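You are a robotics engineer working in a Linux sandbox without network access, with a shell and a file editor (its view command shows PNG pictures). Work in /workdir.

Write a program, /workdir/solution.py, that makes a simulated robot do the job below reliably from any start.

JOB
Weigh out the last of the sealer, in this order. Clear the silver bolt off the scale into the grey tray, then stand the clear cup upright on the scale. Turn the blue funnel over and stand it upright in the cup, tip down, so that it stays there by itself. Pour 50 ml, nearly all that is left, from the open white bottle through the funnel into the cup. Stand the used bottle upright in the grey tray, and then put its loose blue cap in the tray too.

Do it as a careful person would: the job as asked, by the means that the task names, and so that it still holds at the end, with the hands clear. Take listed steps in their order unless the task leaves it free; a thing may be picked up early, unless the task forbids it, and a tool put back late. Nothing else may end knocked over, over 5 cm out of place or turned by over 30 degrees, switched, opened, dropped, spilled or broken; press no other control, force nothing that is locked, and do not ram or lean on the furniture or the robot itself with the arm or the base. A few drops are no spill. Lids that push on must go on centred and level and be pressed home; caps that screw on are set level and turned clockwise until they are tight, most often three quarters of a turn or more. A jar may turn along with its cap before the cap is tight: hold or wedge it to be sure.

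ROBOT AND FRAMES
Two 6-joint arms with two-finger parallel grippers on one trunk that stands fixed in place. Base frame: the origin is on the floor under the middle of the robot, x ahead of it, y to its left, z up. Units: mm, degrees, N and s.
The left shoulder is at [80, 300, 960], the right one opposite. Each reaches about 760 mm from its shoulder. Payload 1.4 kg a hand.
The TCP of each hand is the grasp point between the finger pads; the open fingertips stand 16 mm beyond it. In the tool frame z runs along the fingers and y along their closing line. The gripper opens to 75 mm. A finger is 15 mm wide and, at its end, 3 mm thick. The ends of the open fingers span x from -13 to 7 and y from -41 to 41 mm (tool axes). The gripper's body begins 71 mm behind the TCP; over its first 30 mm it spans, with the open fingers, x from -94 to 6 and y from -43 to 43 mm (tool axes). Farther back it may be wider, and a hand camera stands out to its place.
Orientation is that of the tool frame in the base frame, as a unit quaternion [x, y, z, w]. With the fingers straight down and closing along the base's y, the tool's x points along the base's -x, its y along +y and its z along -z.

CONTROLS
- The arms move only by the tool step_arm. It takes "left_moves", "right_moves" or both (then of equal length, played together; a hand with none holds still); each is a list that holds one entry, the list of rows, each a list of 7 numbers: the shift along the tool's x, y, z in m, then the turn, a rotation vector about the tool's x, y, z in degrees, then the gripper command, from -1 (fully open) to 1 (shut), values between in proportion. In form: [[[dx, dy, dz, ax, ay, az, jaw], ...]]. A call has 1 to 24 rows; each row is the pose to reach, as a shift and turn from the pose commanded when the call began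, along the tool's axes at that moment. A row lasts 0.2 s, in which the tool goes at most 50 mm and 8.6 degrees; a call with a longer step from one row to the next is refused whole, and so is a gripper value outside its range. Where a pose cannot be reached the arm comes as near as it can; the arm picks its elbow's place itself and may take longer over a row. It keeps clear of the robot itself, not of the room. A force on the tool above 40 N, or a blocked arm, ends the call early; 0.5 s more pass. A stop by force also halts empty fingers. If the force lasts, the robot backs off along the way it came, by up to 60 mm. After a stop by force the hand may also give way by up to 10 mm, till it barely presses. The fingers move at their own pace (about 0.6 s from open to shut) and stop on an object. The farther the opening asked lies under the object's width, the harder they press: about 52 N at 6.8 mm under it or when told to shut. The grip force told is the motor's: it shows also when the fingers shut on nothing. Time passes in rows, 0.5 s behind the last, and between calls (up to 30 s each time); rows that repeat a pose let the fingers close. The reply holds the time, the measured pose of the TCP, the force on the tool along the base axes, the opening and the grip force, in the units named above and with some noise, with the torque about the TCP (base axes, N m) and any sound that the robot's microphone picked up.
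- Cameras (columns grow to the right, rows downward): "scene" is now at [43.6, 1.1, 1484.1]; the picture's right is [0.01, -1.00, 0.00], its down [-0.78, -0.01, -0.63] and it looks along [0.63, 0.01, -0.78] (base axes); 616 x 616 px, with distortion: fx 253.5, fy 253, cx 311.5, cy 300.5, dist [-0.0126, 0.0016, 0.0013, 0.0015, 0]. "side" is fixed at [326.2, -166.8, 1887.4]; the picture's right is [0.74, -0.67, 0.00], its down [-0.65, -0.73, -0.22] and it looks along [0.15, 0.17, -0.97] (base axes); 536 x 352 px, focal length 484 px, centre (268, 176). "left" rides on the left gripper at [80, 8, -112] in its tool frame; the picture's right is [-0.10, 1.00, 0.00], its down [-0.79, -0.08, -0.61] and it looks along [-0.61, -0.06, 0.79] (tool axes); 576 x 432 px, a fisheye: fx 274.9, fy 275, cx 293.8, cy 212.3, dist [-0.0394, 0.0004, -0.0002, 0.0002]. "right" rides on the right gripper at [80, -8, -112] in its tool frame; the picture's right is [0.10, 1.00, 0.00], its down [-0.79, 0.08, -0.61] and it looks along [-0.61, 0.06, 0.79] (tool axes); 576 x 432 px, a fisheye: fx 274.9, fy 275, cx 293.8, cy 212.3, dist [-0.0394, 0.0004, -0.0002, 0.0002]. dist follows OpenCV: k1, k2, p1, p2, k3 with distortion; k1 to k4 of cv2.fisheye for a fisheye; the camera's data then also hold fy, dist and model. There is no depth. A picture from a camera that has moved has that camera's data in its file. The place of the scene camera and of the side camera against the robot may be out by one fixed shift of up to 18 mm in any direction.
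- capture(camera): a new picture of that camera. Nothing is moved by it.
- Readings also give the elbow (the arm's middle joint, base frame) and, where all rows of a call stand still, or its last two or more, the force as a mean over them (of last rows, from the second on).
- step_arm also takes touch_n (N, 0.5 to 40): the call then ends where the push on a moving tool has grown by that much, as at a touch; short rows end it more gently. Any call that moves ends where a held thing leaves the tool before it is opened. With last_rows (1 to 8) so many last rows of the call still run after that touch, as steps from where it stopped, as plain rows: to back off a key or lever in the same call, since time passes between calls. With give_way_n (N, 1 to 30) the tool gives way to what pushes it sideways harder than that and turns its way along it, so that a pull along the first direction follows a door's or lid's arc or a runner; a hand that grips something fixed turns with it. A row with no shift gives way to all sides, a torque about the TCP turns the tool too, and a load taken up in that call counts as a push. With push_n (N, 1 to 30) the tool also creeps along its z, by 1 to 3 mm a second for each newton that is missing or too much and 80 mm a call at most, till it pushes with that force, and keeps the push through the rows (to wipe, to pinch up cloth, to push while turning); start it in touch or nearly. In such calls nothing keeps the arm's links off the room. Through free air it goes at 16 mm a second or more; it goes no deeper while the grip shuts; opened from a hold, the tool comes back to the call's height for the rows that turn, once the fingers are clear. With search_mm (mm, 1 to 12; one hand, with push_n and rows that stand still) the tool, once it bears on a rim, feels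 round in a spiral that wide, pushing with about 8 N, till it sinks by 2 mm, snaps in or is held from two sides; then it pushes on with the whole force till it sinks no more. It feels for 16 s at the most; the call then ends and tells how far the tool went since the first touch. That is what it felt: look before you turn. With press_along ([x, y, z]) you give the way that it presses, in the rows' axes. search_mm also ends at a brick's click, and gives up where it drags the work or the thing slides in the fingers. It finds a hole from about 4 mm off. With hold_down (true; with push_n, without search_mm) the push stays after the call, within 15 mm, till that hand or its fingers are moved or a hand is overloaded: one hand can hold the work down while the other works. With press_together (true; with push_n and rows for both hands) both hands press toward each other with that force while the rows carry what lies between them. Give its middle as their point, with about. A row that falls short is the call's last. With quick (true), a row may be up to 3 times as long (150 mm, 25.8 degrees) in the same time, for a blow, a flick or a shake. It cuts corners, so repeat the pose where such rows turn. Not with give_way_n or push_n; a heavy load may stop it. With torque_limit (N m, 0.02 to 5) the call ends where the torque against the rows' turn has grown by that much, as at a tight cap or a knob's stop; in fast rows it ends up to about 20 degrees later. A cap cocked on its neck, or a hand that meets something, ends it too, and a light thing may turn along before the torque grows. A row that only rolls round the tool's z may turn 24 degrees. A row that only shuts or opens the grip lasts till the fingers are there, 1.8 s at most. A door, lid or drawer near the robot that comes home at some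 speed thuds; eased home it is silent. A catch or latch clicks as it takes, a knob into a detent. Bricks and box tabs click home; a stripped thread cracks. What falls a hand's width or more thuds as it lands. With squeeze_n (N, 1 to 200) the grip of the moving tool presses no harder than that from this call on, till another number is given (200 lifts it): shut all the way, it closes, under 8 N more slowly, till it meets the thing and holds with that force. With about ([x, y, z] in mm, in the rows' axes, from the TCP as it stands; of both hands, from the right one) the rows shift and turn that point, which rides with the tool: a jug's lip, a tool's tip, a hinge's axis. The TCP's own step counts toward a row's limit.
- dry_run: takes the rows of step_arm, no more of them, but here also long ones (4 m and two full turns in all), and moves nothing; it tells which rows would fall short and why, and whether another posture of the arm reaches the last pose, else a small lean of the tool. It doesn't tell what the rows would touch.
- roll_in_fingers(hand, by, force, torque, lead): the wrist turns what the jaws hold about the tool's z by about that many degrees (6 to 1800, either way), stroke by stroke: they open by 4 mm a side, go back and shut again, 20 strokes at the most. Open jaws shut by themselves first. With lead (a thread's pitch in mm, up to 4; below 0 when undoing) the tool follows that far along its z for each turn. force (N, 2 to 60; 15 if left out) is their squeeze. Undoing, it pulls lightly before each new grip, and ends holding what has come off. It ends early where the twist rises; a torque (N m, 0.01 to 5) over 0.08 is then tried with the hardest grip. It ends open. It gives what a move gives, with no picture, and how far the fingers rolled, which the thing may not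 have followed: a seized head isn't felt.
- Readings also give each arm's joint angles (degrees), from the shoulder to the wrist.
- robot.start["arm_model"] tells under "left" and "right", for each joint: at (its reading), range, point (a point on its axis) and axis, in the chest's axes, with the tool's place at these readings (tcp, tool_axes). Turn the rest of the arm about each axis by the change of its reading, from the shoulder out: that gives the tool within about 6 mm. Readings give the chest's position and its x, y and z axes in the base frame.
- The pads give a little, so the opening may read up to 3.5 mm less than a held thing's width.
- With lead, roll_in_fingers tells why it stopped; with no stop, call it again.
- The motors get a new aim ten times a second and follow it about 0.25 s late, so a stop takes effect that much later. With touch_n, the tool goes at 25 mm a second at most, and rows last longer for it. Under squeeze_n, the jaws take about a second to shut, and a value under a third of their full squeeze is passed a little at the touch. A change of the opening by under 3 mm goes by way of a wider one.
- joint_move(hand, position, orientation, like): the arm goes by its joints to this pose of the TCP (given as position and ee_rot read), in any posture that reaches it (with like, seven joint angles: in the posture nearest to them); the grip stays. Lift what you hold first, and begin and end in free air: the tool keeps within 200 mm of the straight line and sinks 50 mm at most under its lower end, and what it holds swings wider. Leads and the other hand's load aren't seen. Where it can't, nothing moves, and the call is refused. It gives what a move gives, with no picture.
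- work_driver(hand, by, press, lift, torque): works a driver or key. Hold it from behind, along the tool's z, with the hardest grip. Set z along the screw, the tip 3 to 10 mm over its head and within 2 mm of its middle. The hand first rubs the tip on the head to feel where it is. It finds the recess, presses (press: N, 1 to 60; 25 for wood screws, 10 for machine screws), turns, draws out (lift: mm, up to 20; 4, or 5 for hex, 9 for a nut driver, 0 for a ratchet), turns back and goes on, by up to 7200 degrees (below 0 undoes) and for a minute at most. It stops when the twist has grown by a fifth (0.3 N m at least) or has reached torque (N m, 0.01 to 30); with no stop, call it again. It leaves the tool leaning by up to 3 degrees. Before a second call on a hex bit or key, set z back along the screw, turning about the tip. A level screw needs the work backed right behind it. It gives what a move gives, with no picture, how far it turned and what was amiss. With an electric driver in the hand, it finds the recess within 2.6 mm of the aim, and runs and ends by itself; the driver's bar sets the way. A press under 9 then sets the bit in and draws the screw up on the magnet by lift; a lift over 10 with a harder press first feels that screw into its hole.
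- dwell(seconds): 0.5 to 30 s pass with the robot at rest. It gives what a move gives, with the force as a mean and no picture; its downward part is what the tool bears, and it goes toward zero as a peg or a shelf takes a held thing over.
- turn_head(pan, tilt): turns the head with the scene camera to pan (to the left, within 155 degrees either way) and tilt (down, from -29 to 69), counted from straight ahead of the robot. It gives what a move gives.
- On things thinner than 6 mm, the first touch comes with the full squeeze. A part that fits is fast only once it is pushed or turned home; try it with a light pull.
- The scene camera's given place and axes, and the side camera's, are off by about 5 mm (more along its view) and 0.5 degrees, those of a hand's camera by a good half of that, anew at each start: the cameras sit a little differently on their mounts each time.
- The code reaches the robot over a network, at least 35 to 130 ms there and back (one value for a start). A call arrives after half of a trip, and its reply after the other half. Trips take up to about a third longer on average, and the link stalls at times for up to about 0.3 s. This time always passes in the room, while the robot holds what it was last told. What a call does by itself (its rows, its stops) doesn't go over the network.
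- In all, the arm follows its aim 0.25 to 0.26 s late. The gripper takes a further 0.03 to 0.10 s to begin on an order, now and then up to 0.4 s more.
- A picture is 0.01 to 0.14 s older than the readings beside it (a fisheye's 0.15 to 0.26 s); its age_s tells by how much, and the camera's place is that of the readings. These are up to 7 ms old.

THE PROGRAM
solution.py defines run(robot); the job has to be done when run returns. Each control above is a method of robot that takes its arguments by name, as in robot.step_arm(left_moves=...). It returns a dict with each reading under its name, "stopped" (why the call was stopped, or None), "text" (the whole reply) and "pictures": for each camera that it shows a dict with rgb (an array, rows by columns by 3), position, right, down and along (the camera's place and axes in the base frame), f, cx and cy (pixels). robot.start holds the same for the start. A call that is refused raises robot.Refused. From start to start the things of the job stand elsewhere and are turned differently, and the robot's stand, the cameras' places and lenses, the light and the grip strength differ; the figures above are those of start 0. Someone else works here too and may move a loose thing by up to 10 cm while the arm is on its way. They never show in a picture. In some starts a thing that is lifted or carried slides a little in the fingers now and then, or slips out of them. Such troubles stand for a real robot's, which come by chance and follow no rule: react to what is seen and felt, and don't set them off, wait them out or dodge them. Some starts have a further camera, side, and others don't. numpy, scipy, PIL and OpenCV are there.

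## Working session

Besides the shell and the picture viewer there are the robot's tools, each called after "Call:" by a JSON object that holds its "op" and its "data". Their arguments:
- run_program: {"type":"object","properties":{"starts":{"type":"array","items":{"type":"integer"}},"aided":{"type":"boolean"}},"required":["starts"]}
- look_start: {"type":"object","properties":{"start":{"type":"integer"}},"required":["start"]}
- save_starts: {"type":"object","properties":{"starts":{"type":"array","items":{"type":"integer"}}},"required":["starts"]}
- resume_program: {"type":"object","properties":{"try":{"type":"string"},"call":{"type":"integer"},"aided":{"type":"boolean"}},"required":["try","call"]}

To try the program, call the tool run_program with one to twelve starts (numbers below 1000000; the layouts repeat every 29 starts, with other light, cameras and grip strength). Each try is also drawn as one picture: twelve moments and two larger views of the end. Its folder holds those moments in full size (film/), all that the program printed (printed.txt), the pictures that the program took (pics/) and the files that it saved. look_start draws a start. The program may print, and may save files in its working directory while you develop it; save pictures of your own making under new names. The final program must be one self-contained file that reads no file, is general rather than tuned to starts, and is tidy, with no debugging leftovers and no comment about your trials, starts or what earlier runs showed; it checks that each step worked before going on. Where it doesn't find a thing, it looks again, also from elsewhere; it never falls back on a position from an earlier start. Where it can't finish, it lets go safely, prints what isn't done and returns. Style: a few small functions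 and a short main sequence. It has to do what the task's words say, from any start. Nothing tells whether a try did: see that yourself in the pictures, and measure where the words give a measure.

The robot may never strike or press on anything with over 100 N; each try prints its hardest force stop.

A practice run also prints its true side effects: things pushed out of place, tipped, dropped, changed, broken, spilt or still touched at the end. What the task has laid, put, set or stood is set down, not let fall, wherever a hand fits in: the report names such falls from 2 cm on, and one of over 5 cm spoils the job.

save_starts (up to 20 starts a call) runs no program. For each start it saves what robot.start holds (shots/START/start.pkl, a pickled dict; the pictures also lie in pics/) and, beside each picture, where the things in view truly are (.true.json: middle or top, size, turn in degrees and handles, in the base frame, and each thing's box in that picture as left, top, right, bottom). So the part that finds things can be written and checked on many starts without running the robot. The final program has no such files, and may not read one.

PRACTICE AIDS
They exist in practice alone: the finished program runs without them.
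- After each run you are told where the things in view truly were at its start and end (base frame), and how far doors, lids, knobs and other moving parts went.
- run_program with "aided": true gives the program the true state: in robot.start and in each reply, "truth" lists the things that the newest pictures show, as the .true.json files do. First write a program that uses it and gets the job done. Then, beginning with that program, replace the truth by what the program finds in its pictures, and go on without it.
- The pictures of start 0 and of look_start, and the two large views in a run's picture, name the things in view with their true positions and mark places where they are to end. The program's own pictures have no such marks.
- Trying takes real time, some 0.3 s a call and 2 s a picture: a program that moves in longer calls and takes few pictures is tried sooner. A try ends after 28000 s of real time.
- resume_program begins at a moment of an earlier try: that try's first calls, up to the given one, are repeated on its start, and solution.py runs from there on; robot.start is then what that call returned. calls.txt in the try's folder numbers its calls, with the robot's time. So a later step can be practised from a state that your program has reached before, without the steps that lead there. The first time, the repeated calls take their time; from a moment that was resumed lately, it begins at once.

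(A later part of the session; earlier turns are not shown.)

```bash
cd /workdir/dev; cat p6_task.py
```

```text
# ---------------------------------------------------------------- picking and placing

TOP_MERIT = 250


def backed(T, mm):
    return T @ pose((0, 0, -mm))


def merit(arm, T, gap, load=None, ignore=(), ways=()):
    """How good a tool pose is for reach and for room, with the shifts that lead to it; below 0 it will not do."""
    poses = [T] + [moved(T, way) for way in ways]
    reach, room = min(arm.slack(T) - 3, *map(arm.slack, poses[1:] + [moved(T, UP * 50)])), 15
    for P in poses:
        if min(reach, room) >= 0:
            room = min(room, arm.room(P, gap, load, ignore, landing=True) - 5)
    return -1 if min(reach, room) < 0 else TOP_MERIT - max(12 - reach, 0) - (15 - room) ** 2 / 5


def best(options, what):
    """The option with the highest merit among (merit, option)."""
    value, option = max(options, key=lambda x: x[0], default=(-1, None))
    if value < 0:
        raise Trouble(f"no room or no reach {what}")
    return option


Grip = namedtuple("Grip", "cost T opening widths standoff")


def grips(arm, thing):
    """Ways to take a thing at rest."""
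    x, y, _ = place = middle(thing)
    floor, ahead = floor_at(place), arm.heading(place)
    if thing is bolt:
        along = bearing(thing.T[:3, 2])
        x, y, _ = put(thing.T, UP * 26)
        return [Grip(abs(pitch - 60) / 5 + abs(skew) + 12 * (side % 2),
                     pose((*(place[:2] if side % 2 else (x, y)), floor + 19), aim(along + 90 * side + skew, pitch)),
                     *((75, (50, 62)) if side % 2 else (36, (5, 21))), 45)
                for side in range(4) for pitch in range(42, 80, 6) for skew in ((0,) if side % 2 else (-15, 0, 15))]
    height, pitches, opening, widths, standoff = {
        cup: (48, (55, 50, 60, 45, 65, 40), 75, (52, 70), 65), funnel: (98, (40, 45, 35, 50, 30), 45, (7, 18), 60),
        bottle: (75, (26, 22, 30, 34), 75, (58, 69), 65), cap: (18, (66, 74, 58, 82, 50), 60, (27, 36), 45)}[thing]
    return [Grip(2 * rank + abs(swing) / 10, pose((x, y, floor + height), aim(ahead + swing, pitch)), opening, widths, standoff)
            for rank, pitch in enumerate(pitches) for swing in range(-60, 61, 15)]


def landing(arm, thing, grip, width, spots):
    """The best (merit, pose of the thing) for putting a thing held by grip down at one of spots, each (cost, place)."""
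    heading, gap = bearing((resting(thing, spots[0][1], 0) @ grip)[:3, 2]), release_gap(width)
    found = (-1, thing.T)
    for cost, place in sorted(spots, key=lambda x: x[0]):
        for swing in range(-75, 76, 15):
            if TOP_MERIT - cost - abs(swing) / 10 > found[0]:
                T = resting(thing, place, arm.heading(place) + swing - heading) @ grip
                value = merit(arm, T, gap, (thing, grip), ways=[UP * 30, UP * 60])
                if value >= 0:
                    value = min(value, merit(arm, backed(T, 55), gap, ignore=[thing], ways=[25 * T[:3, 2]]))
                found = max(found, (value - cost - abs(swing) / 10, T @ inv(grip)), key=lambda x: x[0])
    return found


def choose_grip(arm, thing, spots=None):
    """The best grip for a thing, such that it can then be put down at one of spots."""
    options = sorted(((merit(arm, g.T, g.opening, ignore=[thing], ways=[-g.standoff * g.T[:3, 2]]) - g.cost, g)
                      for g in grips(arm, thing)), key=lambda x: -x[0])
    options = [(value, g) for value, g in options if value >= 0]
    if spots:
        kinds = {(round(g.T[2, 2], 2), g.opening): (value, g) for value, g in options[::-1]}
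        ends = [(value, landing(arm, thing, inv(thing.T) @ g.T, np.mean(g.widths), spots(arm, thing))[0], g) for value, g in kinds.values()]
        options = [(value + end, g) for value, end, g in ends if end >= 0]
    return best(options, f"for the {arm.side} hand to move the {thing.name}")


def release_gap(width):
    return min(width + 14, 75)


def pick(bench, arm, thing, spots=None):
    """Take a thing, looking again and again on the way in case it is no longer where it was."""
    for _ in range(4):
        grip, was = choose_grip(arm, thing, spots), middle(thing)
        relative, before = inv(thing.T) @ grip.T, backed(grip.T, grip.standoff)
        arm.opening = grip.opening
        for move in (lambda: arm.travel(moved(before, UP * max(60, .7 * thing.height))), lambda: arm.glide(before),
                     lambda: arm.settle(thing.T @ relative, 3)):
            move()
            bench.look(arm, thing)
            if size(middle(thing) - was) > 12:
                break
        else:
            arm.settle(thing.T @ relative)
            arm.close_on(thing, grip.widths, SQUEEZE[thing])
            arm.glide(moved(arm.target, UP * 30), 10)
            return
    raise Trouble(f"the {thing.name} keeps moving")


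SQUEEZE = {bolt: 35, cup: 20, funnel: 35, bottle: 35, cap: 25}


def set_down(bench, arm, spots, *watched):
    """Put what the hand holds down at the best of its spots, let go, draw back and see that it is there."""
    thing = arm.held
    for looks in range(4):
        T = best([landing(arm, thing, arm.grip, arm.gap, spots(arm, thing))], f"to put the {thing.name} down") @ arm.grip
        above = moved(T, UP * 60)
        if looks and (size(between(arm.T, above)) < (15, 10)).all():
            break
        arm.travel(above)
        bench.look(arm, *watched)
    arm.glide(above)
    arm.settle(moved(T, UP * 10), 2)
    arm.glide(moved(T, -UP), 5)
    arm.open(release_gap(arm.gap))
    thing.T = resting(thing, middle(thing), bearing(thing.T[:3, 2 if thing is bolt else 0]))
    arm.glide(backed(arm.target, 55))
    arm.glide(moved(arm.target, UP * 40))
    bench.look(arm, thing)


TRAY_GRID = np.array(list(product(range(-65, 66, 13), range(-39, 40, 13), [0])))
TRAY_PLAN = {}


def share_tray(arm):
    """Think through each corner of the tray for the bottle, and keep the one that leaves most room for it and the cap."""
    was, plans = (bottle.T, cap.T), []
    for x, y in product((-52, 52), (-26, 26)):
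        merits = []
        for thing, wish, reach in ((bottle, (x, y, 0), 27), (cap, (-x, 0, 0), 40)):
            spots = [(size(p - wish) / 10, put(tray.T, p)) for p in TRAY_GRID if size((p - wish) * (2, 1, 0)) < reach]
            holds = [arm.grip] if arm.held is thing else {round(g.T[2, 2], 2): inv(thing.T) @ g.T for g in grips(arm, thing)}.values()
            value, thing.T = max((landing(arm, thing, hold, 2 * thing.radius(10), spots) for hold in holds), key=lambda x: x[0])
            merits.append(value)
        plans.append((min(merits) + sum(merits) / 10, {thing: put(inv(tray.T), thing.T[:3, 3]) for thing in (bottle, cap)}))
        bottle.T, cap.T = was
    TRAY_PLAN.update(max(plans, key=lambda x: x[0])[1])


def tray_spots(arm, thing):
    """Places in the tray: near the planned one, or for the bolt, away from those of the others."""
    if thing in TRAY_PLAN:
        costs = size(TRAY_GRID - TRAY_PLAN[thing])
    else:
        costs = sum((95 - size(TRAY_GRID - place)).clip(0) ** 2 / 20 for place in TRAY_PLAN.values()).clip(0, 150)
    return list(zip(costs, put(tray.T, TRAY_GRID)))


def pan_spots(arm, thing):
    """The cup goes about in the middle of the pan; the bolt to its near right, where either hand can reach it."""
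    return [(0, put(scale.T, (35, -35, 0) if thing is bolt else (12, 4, 0)))]


def bench_spots(arm, thing):
    """Places on the bare bench, the better the nearer they are to the front of the scale."""
    places = [np.array([x, y, BENCH]) for x in range(340, 580, 40) for y in range(-280, 281, 40)]
    return [(size(place - put(scale.T, (0, -170, 0))) / 4, place) for place in places
            if not (on_top(scale, place, -60) or on_top(tray, place, -60))]


def take(bench, arm, thing, spots=None):
    """Get a thing into a hand; where that cannot reach it, it is first put within reach."""
    if not bench.holder(thing) and not can_move(arm, thing, spots):
        helper = arm if can_move(arm, thing, bench_spots) else arm.other
        relay = pan_spots if thing is bolt and on_top(scale, middle(bolt)) else bench_spots
        pick(bench, helper, thing, relay)
        set_down(bench, helper, relay)
        bench.park()
    if not bench.holder(thing):
        pick(bench, arm, thing, spots)
    return bench.holder(thing)


def can_move(arm, thing, spots):
    try:
        return bool(choose_grip(arm, thing, spots))
    except Trouble:
        return False


# ---------------------------------------------------------------- the steps of the job

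def stow(bench, thing):
    set_down(bench, take(bench, bench.right, thing, tray_spots), tray_spots, tray)


def clear_bolt(bench):
    share_tray(bench.right)
    stow(bench, bolt)


def stow_bottle(bench):
    share_tray(bench.right)
    stow(bench, bottle)


def stow_cap(bench):
    stow(bench, cap)


def stand_cup(bench):
    set_down(bench, take(bench, bench.left, cup, pan_spots), pan_spots, scale)


PINCH = pose((53, 0, 11), turn("y", -37) @ turn("z", -90) @ turn("y", -38))


def pass_funnel(bench):
    """The left hand, holding the spout, turns the funnel's mouth to the right hand, which pinches the rim."""
    left, right = bench.arms
    offers = [pose((470, 90, 990), aim(-105, -170, spin)) @ pose(-UP * 50) @ left.grip for spin in range(0, 360, 10)]
    left.travel(max(offers, key=left.slack))
    bench.look(left)
    pinch = max((pose(axes=turn("z", a)) @ PINCH for a in range(40, 321, 10)), key=lambda P: right.slack(funnel.T @ P))
    right.opening = 36
    right.travel(backed(funnel.T @ pinch, 60))
    for standoff in (40, 0):
        bench.look(right)
        right.settle(backed(funnel.T @ pinch, standoff), 2)
    right.close_on(funnel, (2, 12), SQUEEZE[funnel])
    left.open(45)
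    left.glide(backed(left.target, 60))
    bench.look(right)
    bench.park()


def seat_funnel(bench):
    """Stand the funnel's tip in the middle of the cup and let its cone lean on the cup's rim, toward its tab."""
    arm = bench.right
    tools = {yaw: seated(yaw, 7, yaw) @ arm.grip for yaw in range(0, 360, 10)}
    yaw = best([(merit(arm, T, 30, ignore=[funnel], ways=[UP * 85]) + arm.slack(T) / 10, yaw) for yaw, T in tools.items()],
               "to put the funnel in the cup")
    arm.travel(moved(tools[yaw], UP * 95))
    for height in (80, 7):
        bench.look(arm, cup)
        arm.settle(moved(seated(yaw, 7, yaw) @ arm.grip, UP * height), 2.5)
    bench.look(arm, cup)
    arm.settle(moved(seated(yaw, 7, yaw) @ arm.grip, UP * 5), 1)
    arm.glide(moved(arm.target, -UP * 5), 3)
    arm.open(22)
    arm.glide(backed(arm.target, 50), 8)
    funnel.lost = True
    search(funnel, [bench.look(arm)], [middle(cup)])


def stand_funnel(bench):
    if take(bench, bench.left, funnel) is bench.left:
        pass_funnel(bench)
    seat_funnel(bench)


def tip(axes, by):
    """A bottle's axes after tipping it further by so many degrees."""
    return Rotation.from_rotvec(turn("z", bearing(axes[:, 2]))[:, 1] * by, degrees=True).as_matrix() @ axes


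def pouring(arm, axes, height):
    """Tool pose that holds the bottle with these axes and its mouth this high over the funnel's."""
    return pose(funnel.T[:3, 3] + UP * height, axes) @ pose(-UP * (bottle.height + 8)) @ arm.grip


def plan_pour(arm):
    """The axes of the level bottle, and the least height of its mouth, that leave the arm free to tip it."""
    options = []
    for swing, spin in product(range(50, 151, 10), range(-110, -29, 10)):
        level = aim(arm.heading(middle(funnel)) + swing, 0, spin - bearing(arm.grip[:3, 2]))
        for height in range(45, 100, 10):
            poses = [pouring(arm, tip(level, by), height + lift) for by, lift in ((22, 0), (10, 0), (-2, 0), (-25, 45))]
            reach = min(map(arm.slack, poses))
            if reach > 2 and min(arm.room(T, arm.gap, (bottle, arm.grip)) for T in poses) > 15:
                options.append((100 - height + 2 * min(reach, 10), (level, height)))
                break
    return best(options, "to pour")


def weigh(bench, weights):
    """Read the scale with the pouring hand's camera or, failing that, from several places with the other hand's."""
    left, right = bench.arms
    grams = read_display(bench.look(right), weights)
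    spot = put(scale.T, (*DISPLAY, scale.height))
    lookouts = [pose(spot + shift, aim(heading, 62)) for *shift, heading in ((-30, 150, 60, -40), (-90, 170, 110, -25), (-20, 210, 130, -50))]
    for T in sorted(lookouts, key=lambda T: size(between(left.T, T)[0]) > 25):
        if grams is None and merit(left, T, left.gap) >= 0:
            left.travel(T)
            grams = read_display(bench.look(left), weights)
    if grams is None:
        raise Trouble("the scale's display is not legible")
    return grams


def pour(bench):
    """Tip the bottle step by step, in ever smaller steps, till the scale has gained the dose."""
    arm = take(bench, bench.right, bottle, tray_spots)
    bench.look(arm)
    level, height = plan_pour(arm)
    print("pour", bearing(level[:, 2]) - arm.heading(middle(funnel)), height)
    arm.travel(pouring(arm, tip(level, -25), height + 45))
    bench.look(arm, cup, funnel)
    arm.settle(pouring(arm, tip(level, -4), height), 3)
    try:
        for _ in range(25):
            grams = weigh(bench, range(130))
            bench.tare = grams if bench.tare is None else bench.tare
            bench.poured = grams - bench.tare
            if bench.poured >= DOSE - 1 or tilt(bottle.T) > 122:
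                break
            by = np.clip((DOSE - bench.poured) / 7, .7, 3)
            arm.glide(pouring(arm, tip((arm.target @ inv(arm.grip))[:3, :3], by), height))
            bench.robot.dwell(seconds=1.5)
    finally:
        arm.follow([arm.target, pouring(arm, tip(level, -2), height), pouring(arm, tip(level, -25), height + 45)], 15)
    print("poured", bench.poured)


DOSE = 50


def to_do(bench):
    """The steps that are not done, in their order, going by what was last seen."""
    def rests(thing, box):
        return not (thing.lost or box.lost or bench.holder(thing)) and on_top(box, middle(thing))

    steps = [("clear the bolt into the tray", clear_bolt, rests(bolt, tray)),
             ("stand the cup on the scale", stand_cup, rests(cup, scale) and tilt(cup.T) < 10),
             ("stand the funnel in the cup", stand_funnel, rests(funnel, scale) and tilt(funnel.T) > 160),
             (f"pour {DOSE} ml", pour, bench.poured >= DOSE - 2),
             ("stand the bottle in the tray", stow_bottle, rests(bottle, tray) and tilt(bottle.T) < 10),
             ("put the cap in the tray", stow_cap, rests(cap, tray))]
    return [(words, step) for words, step, done in steps if not done]


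def attempt(bench, step):
    """Do a step; after a mishap, free the empty hands and lift both clear. Tell whether it went through."""
    try:
        step(bench)
        return True
    except (Trouble, bench.robot.Refused) as trouble:
        print("Trouble:", trouble)
    for arm in bench.arms:
        for move in (arm.view, arm.draw_back):
            with suppress(Trouble, bench.robot.Refused):
                move()
    return False


def let_go(bench):
    for arm in bench.arms:
        if arm.held:
            set_down(bench, arm, bench_spots)
    bench.park()


def run(robot):
    bench = Bench(robot)
    if any(attempt(bench, Bench.wake) for _ in range(2)):
        for _ in range(16):
            if not (to_do(bench) and attempt(bench, Bench.survey) or attempt(bench, Bench.survey)) or not to_do(bench):
                break
            attempt(bench, to_do(bench)[0][1])
        attempt(bench, let_go)
    for words, _ in to_do(bench):
        print("Not done:", words)
```

```bash
cd /workdir/dev; cat p3_vision.py p4_arm.py p5_look.py
```

```text
# ---------------------------------------------------------------- fitting outlines to pictures

class View:
    """A picture, with its camera at pose T (x right, y down, z ahead)."""

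    def __init__(self, picture):
        self.lens, self.rgb = picture, picture["rgb"].astype(np.float32)
        axes = Rotation.from_matrix(np.array([picture["right"], picture["down"], picture["along"]]).T)
        self.T = pose(picture["position"], axes.as_matrix())
        red, green, blue = np.moveaxis(self.rgb * 200 / np.percentile(self.rgb[::4, ::4], 85, axis=(0, 1)).clip(1), 2, 0)
        self.tones = np.dstack([(red + green + blue) / 3, blue - red]).astype(np.float32)
        self.sharp, self.soft = (np.dstack(np.gradient(cv2.GaussianBlur(self.tones, (0, 0), s), axis=(1, 0))) * k
                                 for s, k in ((.9, 1), (1.8, 1.6)))
        v, u = np.indices(self.rgb.shape[:2])
        self.open = np.pad(np.hypot(u - picture["cx"], v - picture["cy"])[3:-3, 3:-3] < 278, 3).astype(np.uint8)

    def pixels(self, points, T=None):
        c = self.lens
        x, y, z = np.moveaxis(put(inv(self.T if T is None else T), points), -1, 0)
        if c["model"] == "fisheye":
            r = np.hypot(x, y) + 1e-9
            angle = np.arctan2(r, z)
            k = angle * np.polyval([*c["dist"][::-1], 1], np.minimum(angle ** 2, 3)) / r
            x, y = x * k, y * k
        else:
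            k1, k2, p1, p2, _ = c["dist"]
            x, y = (x / z.clip(1)).clip(-3, 3), (y / z.clip(1)).clip(-3, 3)
            r = x * x + y * y
            k = 1 + k1 * r + k2 * r * r + 2 * p1 * y + 2 * p2 * x
            x, y = x * k + p2 * r, y * k + p1 * r
        return np.stack([c["cx"] + c["f"] * x, c["cy"] + c["fy"] * y], -1) - .5

    def cover(self, points, margin):
        """Leave out the part of the picture that a convex solid covers."""
        hull = cv2.convexHull(self.pixels(points).round().astype(np.int32))
        cv2.fillConvexPoly(self.open, hull, 0)
        cv2.polylines(self.open, [hull], True, 0, 2 * margin)

    def trace(self, rows):
        """Pixels of outline rows and their normals toward the inside."""
        uv = self.pixels(rows[:, :3])
        du, dv = (self.pixels(rows[:, :3] + rows[:, 3:6]) - uv).T
        return uv, np.c_[dv, -du] / (np.hypot(du, dv)[:, None] + 1e-9)

    def edges(self, slopes, uv, normals, rows):
        """At pixels uv (any number for each row): the step across the outline, and how well it fits (-1 to 1)."""
        g = sample(slopes, uv)
        gu, gv = g[..., 0] * rows[:, 6] + g[..., 1] * rows[:, 7], g[..., 2] * rows[:, 6] + g[..., 3] * rows[:, 7]
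        across, along = gu * normals[:, 0] + gv * normals[:, 1], gu * normals[:, 1] - gv * normals[:, 0]
        across = np.where(rows[:, 8] > 0, abs(across), across)
        return across, (across.clip(0) ** 2 - along ** 2 * (.5 + rows[:, 8] / 2)) / (gu ** 2 + gv ** 2 + 1) * sample(self.open, uv)


def sample(image, uv):
    return cv2.remap(image, uv.astype(np.float32), None, cv2.INTER_LINEAR)


def in_sight(view, thing, others):
    """The rows of a thing's outline that are in the picture and hidden by nothing, and their share of all."""
    rows = thing.outline(view.T[:3, 3], thing.T)
    seen = sample(view.open, view.pixels(rows[None, :, :3]))[0] > 0
    back = view.T[:3, 3] - rows[:, :3]
    far = size(back)
    for other in {thing, *others} - {cup, bolt} - ({thing} & {tray}):
        nearest = ((middle(other) - rows[:, :3]) * back).sum(1) / far
        along = (nearest + np.linspace(-100, 100, 67 if other is tray else 23)[:, None]).clip(8, far)
        seen &= other.distance(rows[:, :3] + (along / far)[..., None] * back).min(0) > (-3 if other is thing else 0)
    return rows[seen], seen.mean()


def nearest_edges(view, rows, reach):
    """For each row: its pixel, its normal, how far along that the likeliest edge lies, and that edge's weight."""
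    uv, normals = view.trace(rows)
    s = np.arange(-np.ceil(2.5 * reach), np.ceil(2.5 * reach) + .1, .5)
    step, fit = view.edges(view.sharp, uv + s[:, None, None] * normals, normals, rows)
    peaks = (step[1:-1] > step[:-2]) & (step[1:-1] >= step[2:])
    weight = peaks * fit[1:-1].clip(0) * np.exp(-.5 * (s[1:-1, None] / reach) ** 2)
    k, i = (weight * step[1:-1].clip(0) ** .2).argmax(0), np.arange(len(rows))
    a, b, c = step[(k - 1).clip(0), i], step[k + 1, i], step[(k + 3).clip(0, len(s) - 1), i]
    return uv, normals, s[k + 1] + .5 * np.clip((a - c) / np.minimum(a - 2 * b + c, -1e-6), -1, 1), weight[k, i]


def adjust(views, things, free, reaches=(4, 3, 2, 2, 1.5, 1, 1), others=()):
    """Move the views and things in free, each given as (spread in mm, in degrees), till the outlines lie on edges."""
    before = {x: x.T for x in free}
    stiff = np.concatenate([np.r_[np.ones(3) * mm, np.ones(3) * deg] for mm, deg in free.values()]).clip(1e-3) ** -2.0
    for reach in reaches:
        A, b = np.diag(stiff), stiff * np.concatenate([np.r_[between(x.T, before[x])] for x in free])
        for view, thing in product(views, things):
            rows, _ = in_sight(view, thing, [*things, *others])
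            if not len(rows):
                continue
            uv, normals, off, weight = nearest_edges(view, rows, reach)
            push = np.stack([((view.pixels(rows[:, :3] + .1 * e) - uv) * normals).sum(1) * 10 for e in np.eye(3)], 1)
            J = np.hstack([((x is thing) - (x is view)) * np.c_[push, np.radians(np.cross(rows[:, :3] - x.T[:3, 3], push))]
                           for x in free])
            weight *= size(np.diff(uv, axis=0, append=uv[:1])).clip(0, 4) / (16 * reach ** 2)
            A += J.T * weight @ J
            b += J.T * weight @ off
        for x, change in zip(free, np.linalg.solve(A, b).reshape(-1, 2, 3)):
            x.T = moved(x.T, *change)


def support(view, thing, others=()):
    """How well the picture bears out the visible outline of a thing (0 to 1), and the share of it that is visible."""
    rows, share = in_sight(view, thing, others)
    return (nearest_edges(view, rows, 1.3)[3].mean() if len(rows) else 0.0), share


def scan(view, thing, poses, reach, step):
    """The likeliest few places of a thing that lies up to reach beside one of poses."""
    grid = np.arange(-reach, reach + .1, step)
    shifts = np.array(list(product(grid, grid, [0])))
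    found = []
    for T in poses:
        rows = thing.outline(view.T[:3, 3], T)
        rows = rows[::len(rows) // 60 + 1]
        fit = view.edges(view.soft, view.pixels(rows[:, :3] + shifts[:, None]), view.trace(rows)[1], rows)[1].mean(1)
        found.append((fit.max(), moved(T, shifts[fit.argmax()])))
    return [T for _, T in sorted(found, key=lambda x: -x[0])[:6]]


SLIDING = ((10, 10, 0), (0, 0, 15))


def best_fit(views, thing, poses, others, spread=SLIDING):
    """Fit a thing from each of poses, leave it at the best, and tell how well that is borne out."""
    tried = []
    for thing.T in poses:
        adjust(views, [thing], {thing: spread}, (3, 2, 1.5, 1, 1), others)
        fit, share = np.array([support(view, thing, others) for view in views]).T
        tried.append((fit @ share / max(share.sum(), .6), thing.T))
    fit, thing.T = max(tried, key=lambda x: x[0])
    return fit



# The digits and the g of the scale's display, each as one stroke through points xy of a 10 by 10 grid.
SIGNS = ["40 11 13 05 28 39 59 88 96 93 81 50 30", "10 90 50 59 49 17", "17 18 49 59 88 87 85 22 00 90",
         "17 18 39 69 98 74 45 84 92 81 60 40 11 02", "70 89 79 03 02 92", "99 29 05 35 75 94 91 50 30 11 01",
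         "88 69 49 28 17 03 21 40 60 81 93 94 65 35 13", "09 99 54 30",
         "45 16 18 39 69 88 96 55 24 02 11 40 60 91 93 84 55", "11 30 50 81 94 96 88 69 39 28 06 15 24 64 85",
         "11 20 70 91 93 99 59 29 18 06 14 33 63 95"]


def strokes(image):
    """An image with its shading and glare evened out."""
    detail = image - cv2.GaussianBlur(image, (0, 0), 6)
    return detail / np.sqrt(cv2.GaussianBlur(detail ** 2, (0, 0), 18) + 1e-6)


@lru_cache(None)
def display_image(grams, blur):
    """What the display shows for a weight, at 3 pixels to the mm."""
    digits = [(int(digit), 12.1 * k, 0) for k, digit in enumerate(str(grams))]
    image = np.zeros((252, 144 * len(digits) + 264), np.float32)
    for sign, x, y in digits + [(10, 12.1 * len(digits) + 6.4, -4.2)]:
        stroke = np.array([list(point) for point in SIGNS[sign].split()], float) * (.94, 1.49) + (x, y)
        stroke = (stroke - (6.05 * len(digits) + 7.4, 4.6)) * (.93 if grams > 99 else 1)
        cv2.polylines(image, [(stroke * (12, -12) + (image.shape[1] / 2, 126)).round().astype(np.int32)], False, -1, 28)
    return strokes(cv2.GaussianBlur(cv2.resize(image, None, None, .25, .25, cv2.INTER_AREA), (0, 0), blur))


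def read_display(view, weights):
    """Which of weights the scale shows in a picture, or None where that is not legible."""
    y, x = np.mgrid[14:-14:-1 / 3, -31:31:1 / 3]
    uv = view.pixels(put(scale.T, np.dstack([x, y, 0 * x]) + (*DISPLAY, scale.height)))
    patch = strokes(cv2.remap(view.tones[..., 0], uv.astype(np.float32), None, cv2.INTER_CUBIC))
    fits = sorted((max(cv2.matchTemplate(patch, display_image(grams, blur), cv2.TM_CCOEFF_NORMED).max()
                       for blur in (2.2, 3.2, 4.5)), grams) for grams in weights)
    print("read", fits[-1][1], round(float(fits[-1][0]), 3), fits[-2][1], round(float(fits[-2][0]), 3), sample(view.open, uv)[12:-12, 25:-25].mean())
    clear = sample(view.open, uv)[12:-12, 25:-25].all() and fits[-1][0] > max(.72, fits[-2][0] + .006)
    return fits[-1][1] if clear else None

# ---------------------------------------------------------------- an arm

class Arm:
    """Poses given to it are true ones: error is what its camera last showed between the readings and the truth."""

    def __init__(self, robot, side):
        self.robot, self.side, self.other = robot, side, None
        self.base = np.add(robot.start["chest position"], [*robot.start["arm_model"][side]["point"][0][:2], 0])
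        self.error, self.trim = np.eye(4), np.zeros((2, 3))
        self.held, self.grip, self.width, self.opening = None, None, 0.0, 75.0
        self.note(robot.start)
        self.told = self.checked_at = self.reading
        self.mount = inv(self.reading) @ View(robot.start["pictures"][side]).T

    @property
    def T(self):
        return self.reading @ self.error

    @property
    def target(self):
        return moved(self.told, *-self.trim) @ self.error

    def note(self, reply):
        self.reading = pose(reply[self.side + "_position"], Rotation.from_quat(reply[self.side + "_ee_rot"]).as_matrix())
        self.gap = reply[self.side + "_finger_gap"]
        if self.held:
            self.held.T = self.T @ inv(self.grip)

    def heading(self, place):
        return bearing(place - self.base)

    def slack(self, T):
        """Degrees that the joints have to spare at T."""
        q = inverse(self.base, T @ inv(self.error))
        return min((q - LIMITS[0]).min(), (LIMITS[1] - q).min())

    def parts(self, T, gap):
        """The hand's parts, the wrist and the forearm at T, each as points."""
        _, wrist, elbow = forward(self.base, inverse(self.base, T))
        ball = np.vstack([np.eye(3), -np.eye(3)]) * 44
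        links = [np.vstack([p + ball for p in np.linspace(wrist, end, n)]) for end, n in ((put(T, -WRIST_TO_TCP), 2), (elbow, 6))]
        return [put(T, part) for part in hand_parts(gap)] + links

    def room(self, T, gap, load=None, ignore=(), landing=False):
        """Least distance from the arm at T, with its load (thing, grip), to anything else."""
        parts = self.parts(T, gap)
        low = np.vstack(parts[:2] + ([put(T @ inv(load[1]), load[0].skin)] if load else []))
        points = np.vstack([low] + parts[2:])
        leeway = 20 * landing * (np.arange(len(points)) < len(low))
        room = min((points[:, 2] - BENCH + leeway).min(), 60)
        for thing in {*known(), *MACHINES} - {*ignore, load and load[0]}:
            room = min(room, (thing.distance(points) + leeway * (thing is scale)).min())
        if self.other not in ignore:
            room = min(room, self.other.cloud().query(points, distance_upper_bound=110)[0].min() - 50)
        return room

    def cloud(self):
        if getattr(self, "cloud_at", None) is not self.reading:
            self.cloud_at, self.tree = self.reading, cKDTree(np.vstack(self.parts(self.T, self.gap)))
        return self.tree

    def play(self, poses, **options):
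        """Go through poses, one a row."""
        for first in range(0, len(poses), 24):
            commands = [moved(T @ inv(self.error), *self.trim) for T in poses[first:first + 24]]
            steps = [between(np.eye(4), inv(self.told) @ T) for T in commands]
            rows = [np.r_[shift / 1000, spin, 1 - self.opening / 37.5].tolist() for shift, spin in steps]
            reply = self.robot.step_arm(**{self.side + "_moves": [rows]}, **options)
            self.note(reply)
            self.told = commands[-1]
            short = (size(between(self.reading, self.told)) > (12, 4)).any()
            if reply["stopped"] or "out of reach" in reply["text"]:
                self.told, self.trim = self.reading, np.zeros((2, 3))
                if reply["stopped"] or short:
                    raise Trouble(f"the {self.side} arm stopped: {reply['stopped'] or 'out of reach'}")
            self.check_grip()

    def check_grip(self):
        if self.held and self.gap < .5 * self.width:
            thing, self.held = self.held, None
            thing.T, thing.lost = resting(thing, middle(thing), 0), True
            raise Trouble(f"the {thing.name} slipped out of the {self.side} hand")

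    def follow(self, poses, speed):
        """Go along closely spaced poses at up to speed mm a row, easing in and out."""
        steps = [between(a, b) for a, b in zip(poses, poses[1:])]
        run = np.cumsum([0] + [max(size(shift) / speed, size(spin) / min(7.5, speed / 3), 1e-6) for shift, spin in steps])
        pace = np.minimum(np.arange(1, run[-1] + 3) / 3, 1)
        pace = np.cumsum(np.minimum(pace, pace[::-1]))
        at = np.interp(pace / pace[-1] * run[-1], run, np.arange(len(run))).clip(0, len(steps) - 1e-6)
        self.play([moved(poses[int(k)], *(k % 1) * np.array(steps[int(k)])) for k in at])

    def glide(self, T, speed=15):
        self.follow([self.target, T], speed)

    def settle(self, T, within=1.5):
        """Go to T and take up the sag and friction of the joints."""
        self.glide(T)
        for _ in range(4):
            miss = np.array(between(self.T, T))
            if size(miss[0]) < within:
                return
            self.trim = (self.trim + .9 * miss).clip([[-14], [-2.5]], [[14], [2.5]])
            self.play([T])

    def route(self, T, ignore):
        """The lowest clear way to T, straight in the joints between a rise and a descent."""
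        load, ends = self.held and (self.held, self.grip), [self.target, T]
        ways, rooms = [], [self.room(E, self.gap, load, ignore) for E in ends]
        for level in np.arange(0, 320, 30) + min(E[2, 3] for E in ends):
            raised = [moved(E, UP * max(0, level - E[2, 3])) for E in ends]
            qs = [inverse(self.base, E @ inv(self.error)).clip(*LIMITS) for E in (ends[0], *raised, T)]
            way = [forward(self.base, q)[0] @ self.error for a, b in zip(qs, qs[1:])
                   for q in np.linspace(a, b, int(abs(a - b).max() / 2.5) + 2)[1:]]
            wanted = [min(25, *(room - 3 + size(between(W, E)[0]) / 5 for E, room in zip(ends, rooms))) for W in way]
            tight = min(self.room(W, self.gap, load, ignore) - room for W, room in zip(way, wanted))
            ways.append((tight, [ends[0], *way]))
            if tight >= 0:
                break
        tight, way = max(ways, key=lambda x: x[0])
        if tight < -15:
            raise Trouble(f"no clear way for the {self.side} arm")
        return way

    def travel(self, T, ignore=()):
        way = self.route(T, ignore)
        self.trim = np.zeros((2, 3))
        self.follow(way, 25 if self.held else 35)

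    def open(self, opening):
        self.held, self.opening = None, opening
        self.play([self.target])

    def draw_back(self):
        """Lift the hand clear; an empty one first opens and backs off."""
        if not self.held:
            self.open(min(max(self.opening, self.gap + 25), 75))
        if self.T[2, 3] < 1050:
            T = moved(self.T if self.held else backed(self.T, 45), UP * 25)
            self.glide(T, 10)

    def close_on(self, thing, widths, squeeze):
        """Grip a thing, which has to leave an opening within widths."""
        self.opening = 0.0
        self.play([self.target], squeeze_n=squeeze)
        self.note(self.robot.dwell(seconds=.5))
        if not widths[0] <= self.gap <= widths[1]:
            raise Trouble(f"the {self.side} hand missed the {thing.name}")
        self.held, self.grip, self.width = thing, inv(thing.T) @ self.T, self.gap

    def view(self):
        self.note(self.robot.dwell(seconds=.5))
        self.check_grip()
        view = View(self.robot.capture(camera=self.side)["pictures"][self.side])
        view.T = self.T @ self.mount
        return view

    def calibrate(self, view):
        """Find how the camera sits on the hand, from the open fingers in its picture."""
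        open_fingers.T = self.T
        adjust([view], [open_fingers], {view: (2, .3)}, (5, 4, 3, 2, 1.5, 1.5))
        self.mount = inv(self.T) @ view.T

    def unveil(self, view):
        """Leave the two arms out of this hand's picture."""
        for part in self.parts(self.T, self.gap)[:4] + self.other.parts(self.other.T, self.other.gap):
            if (put(inv(view.T), part)[:, 2] > -30).all():
                view.cover(part, 3)
        return view



# ---------------------------------------------------------------- keeping track of the things

SURE = {scale: .6, tray: .45, funnel: .55, bottle: .42, cap: .6, cup: .5, bolt: .4}
WHOLE_BENCH = list(product(range(300, 800, 100), range(-500, 500, 100)))
# Where an empty hand waits and looks on from: ahead, to its own side, height, and its turn toward the middle.
LOOKOUTS = [(340, 330, 1090, 30), (420, 210, 1100, 20), (330, 400, 1060, 55)]


def seated(toward, lean, yaw):
    """Pose of the funnel with its tip in the middle of the cup."""
    axes = turn("z", toward) @ turn("y", lean) @ turn("z", yaw - toward) @ turn("x", 180)
    return pose(cup.T[:3, 3] + UP, axes) @ pose(-UP * funnel.height)


def whereabouts(thing):
    """Places to look for a thing: around where it last was, else on the scale for the bolt and all over for the rest."""
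    if thing.T is None:
        return [put(scale.T, (x, y, 0)) for x in (-50, 0, 50) for y in (-75, -25, 25, 75)] if thing is bolt else WHOLE_BENCH
    return [middle(thing)[:2] + d for d in product(range(-100, 101, 50 if thing is bolt else 100), repeat=2)]


def search(thing, views, places):
    """Look for a thing at rest near any of places; tell whether it was found."""
    was, others = thing.T, set(known()) - {thing}
    if thing is funnel and was is not None and tilt(was) > 150:
        poses = [seated(toward, 8, bearing(was[:3, 0])) for toward in range(0, 360, 45)]
        if best_fit(views, thing, poses, others, ((8, 8, 1), 5)) > .4:
            thing.lost = False
            return True
    yaws = {scale: range(-138, -40, 8), tray: np.arange(0, 180, 7.5), bolt: range(0, 360, 10), funnel: range(0, 360, 20)}
    poses = [resting(thing, place, yaw) for place in places for yaw in yaws.get(thing, [0])]
    reach, step = (25, 2.5) if thing is bolt else (49, 7) if thing in yaws else (48, 4)
    found = [T for view in views[:1 if len(places) > 30 else 3] for T in scan(view, thing, poses, reach, step)]
    fit = best_fit(views, thing, found, others)
    print("search", thing.name, round(fit, 2), thing.T[:3, 3])
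    if fit < SURE[thing]:
        thing.T = was
        return False
    thing.lost = False
    return True


def gone(thing, views):
    """Whether the pictures show the place of a thing without it."""
    fit, share = np.array([support(view, thing, known()) for view in views]).T
    return share.max() > .45 and fit @ share / share.sum() < .7 * SURE[thing]


def align(view, things, doubt):
    """Find the true pose of a hand camera, which may be off by up to doubt degrees, from the things in its picture."""
    rows = np.vstack([in_sight(view, thing, known())[0] for thing in things])[::2]
    if len(rows) > 20:
        steps = np.arange(-round(doubt / .6), round(doubt / .6) + 1) * .6
        spins = np.array(list(product(steps, steps, np.arange(-(doubt // 2), doubt // 2 + 1) * 2))) @ view.T[:3, :3].T
        uv = np.array([view.pixels(rows[:, :3], moved(view.T, 0, spin)) for spin in spins])
        fit = view.edges(view.soft, uv, view.trace(rows)[1], rows)[1].mean(1) - .05 * size(spins) / doubt
        view.T = moved(view.T, 0, spins[fit.argmax()])
        adjust([view], things, {view: (1.5 * doubt, .4 * doubt)}, (4, 3, 2, 2, 1.5), known())


class Bench:
    """The robot with its two arms and its cameras."""

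    def __init__(self, robot):
        self.robot, self.left, self.right = robot, Arm(robot, "left"), Arm(robot, "right")
        self.left.other, self.right.other = self.right, self.left
        self.arms, self.head = (self.left, self.right), None
        self.tare, self.poured = None, 0

    def rest_pose(self, arm, lookout=LOOKOUTS[0]):
        (x, y, z, inward), side = lookout, np.sign(arm.base[1])
        return pose((x, y * side, z), aim(-inward * side, 58))

    def overview(self):
        view = View(self.robot.capture(camera="scene")["pictures"]["scene"])
        view.T = view.T if self.head is None else self.head
        for arm in self.arms:
            for part in arm.parts(arm.T, arm.gap):
                view.cover(part, 3)
        return view

    def wake(self):
        """Raise the hands, find everything, and bring the three cameras into agreement."""
        for arm in self.arms:
            rest = self.rest_pose(arm)
            arm.follow([arm.T, moved(arm.T, UP * 45, (0, -4, 0)), pose((*arm.T[:2, 3], 1060), aim(0, 65)), rest], 35)
        for pan, nod in ((0, 55), (20, 45), (-20, 62)):
            self.robot.turn_head(pan=pan, tilt=nod)
            top = self.overview()
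            if search(scale, [top], WHOLE_BENCH):
                break
        else:
            raise Trouble("the scale was not found")
        for thing in (tray, funnel, bottle, cap, cup):
            search(thing, [top], WHOLE_BENCH)
        hands = [arm.view() for arm in self.arms]
        adjust([top], known(), {top: (15, .6), **dict.fromkeys(known(), ((50, 50, 0), (0, 0, 15)))}, (2, 1.5, 1, 1))
        for arm, view in zip(self.arms, hands):
            arm.calibrate(view)
            align(arm.unveil(view), known(), 7)
        adjust([top, *hands], known(), {**dict.fromkeys([top, *hands], (8, 1)), **dict.fromkeys(known(), SLIDING)})
        drift = np.mean([(view.T @ inv(arm.mount) - arm.T)[:3, 3] for arm, view in zip(self.arms, hands)], 0) * (1, 1, 0)
        for x in (top, *hands, *known()):
            x.T = moved(x.T, -drift)
        self.head = top.T
        for arm, view in zip(self.arms, hands):
            arm.error = inv(arm.reading) @ view.T @ inv(arm.mount)
        for box, offset in MACHINES.items():
            box.T = pose(scale.T[:3, 3] + offset)
        search(bolt, [*hands, top], whereabouts(bolt))

    def survey(self):
        """Take the empty hands out of the way and look for what is not where it was, from more places if need be."""
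        loose = [thing for thing in THINGS if not self.holder(thing)]
        for lookout in LOOKOUTS:
            self.park(lookout)
            views = [self.overview()]
            if any(thing.lost or gone(thing, views) for thing in loose):
                views += [self.look(arm) for arm in self.arms]
                for thing in loose:
                    if (thing.lost or gone(thing, views)) and not search(thing, views, whereabouts(thing)) and thing.lost:
                        search(thing, views, WHOLE_BENCH)
            if not any(thing.lost for thing in loose):
                return
        raise Trouble("not found: " + ", ".join(thing.name for thing in loose if thing.lost))

    def holder(self, thing):
        return next((arm for arm in self.arms if arm.held is thing), None)

    def look(self, arm, *watched):
        """Correct the pose of a hand, of what is held and of the things it sees; the watched ones have to be there."""
        view = arm.unveil(arm.view())
        still = [thing for thing in known() if not (thing.lost or self.holder(thing))]
        doubt = min(3, 1 + size(between(arm.checked_at, arm.reading)) @ (.005, .03))
        align(view, still, doubt)
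        for holder in self.arms:
            if holder.held:
                holder.held.T = (view.T @ inv(arm.mount) if holder is arm else holder.T) @ inv(holder.grip)
        for thing in watched:
            if gone(thing, [view]):
                views = [self.overview(), view]
                if not search(thing, views, whereabouts(thing)):
                    thing.lost = True
                    raise Trouble(f"the {thing.name} is out of sight")
        adjust([view], still, {view: (1.5 * doubt, .4 * doubt), **dict.fromkeys(still, ((1, 1, 0), (0, 0, .7))),
                               **dict.fromkeys(watched, ((4, 4, 0), (0, 0, 4)))}, (2.5, 2, 1.5, 1, 1), known())
        arm.error, arm.checked_at = inv(arm.reading) @ view.T @ inv(arm.mount), arm.reading
        for holder in self.arms:
            if holder.held:
                self.check_load(holder, view)
        return view

    def check_load(self, arm, view):
        """See how a thing sits in the fingers, where it may have slid."""
        thing, fits = arm.held, []
        for spread, reaches, doubt in (((3, 1.5), (3, 2, 1.5, 1), 0), ((25, 25), (12, 9, 6, 4, 3, 2, 1.5, 1), .06)):
            thing.T = arm.T @ inv(arm.grip)
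            if thing in (funnel, bottle, cup):
                adjust([view], [thing], {thing: spread}, reaches, known())
            fits.append((support(view, thing, known())[0] - doubt, thing.T))
        thing.T = max(fits, key=lambda x: x[0])[1]
        arm.grip = inv(thing.T) @ arm.T

    def park(self, lookout=LOOKOUTS[0]):
        for arm in self.arms:
            if not arm.held and size(between(arm.T, self.rest_pose(arm, lookout))[0]) > 25:
                arm.travel(self.rest_pose(arm, lookout))
```

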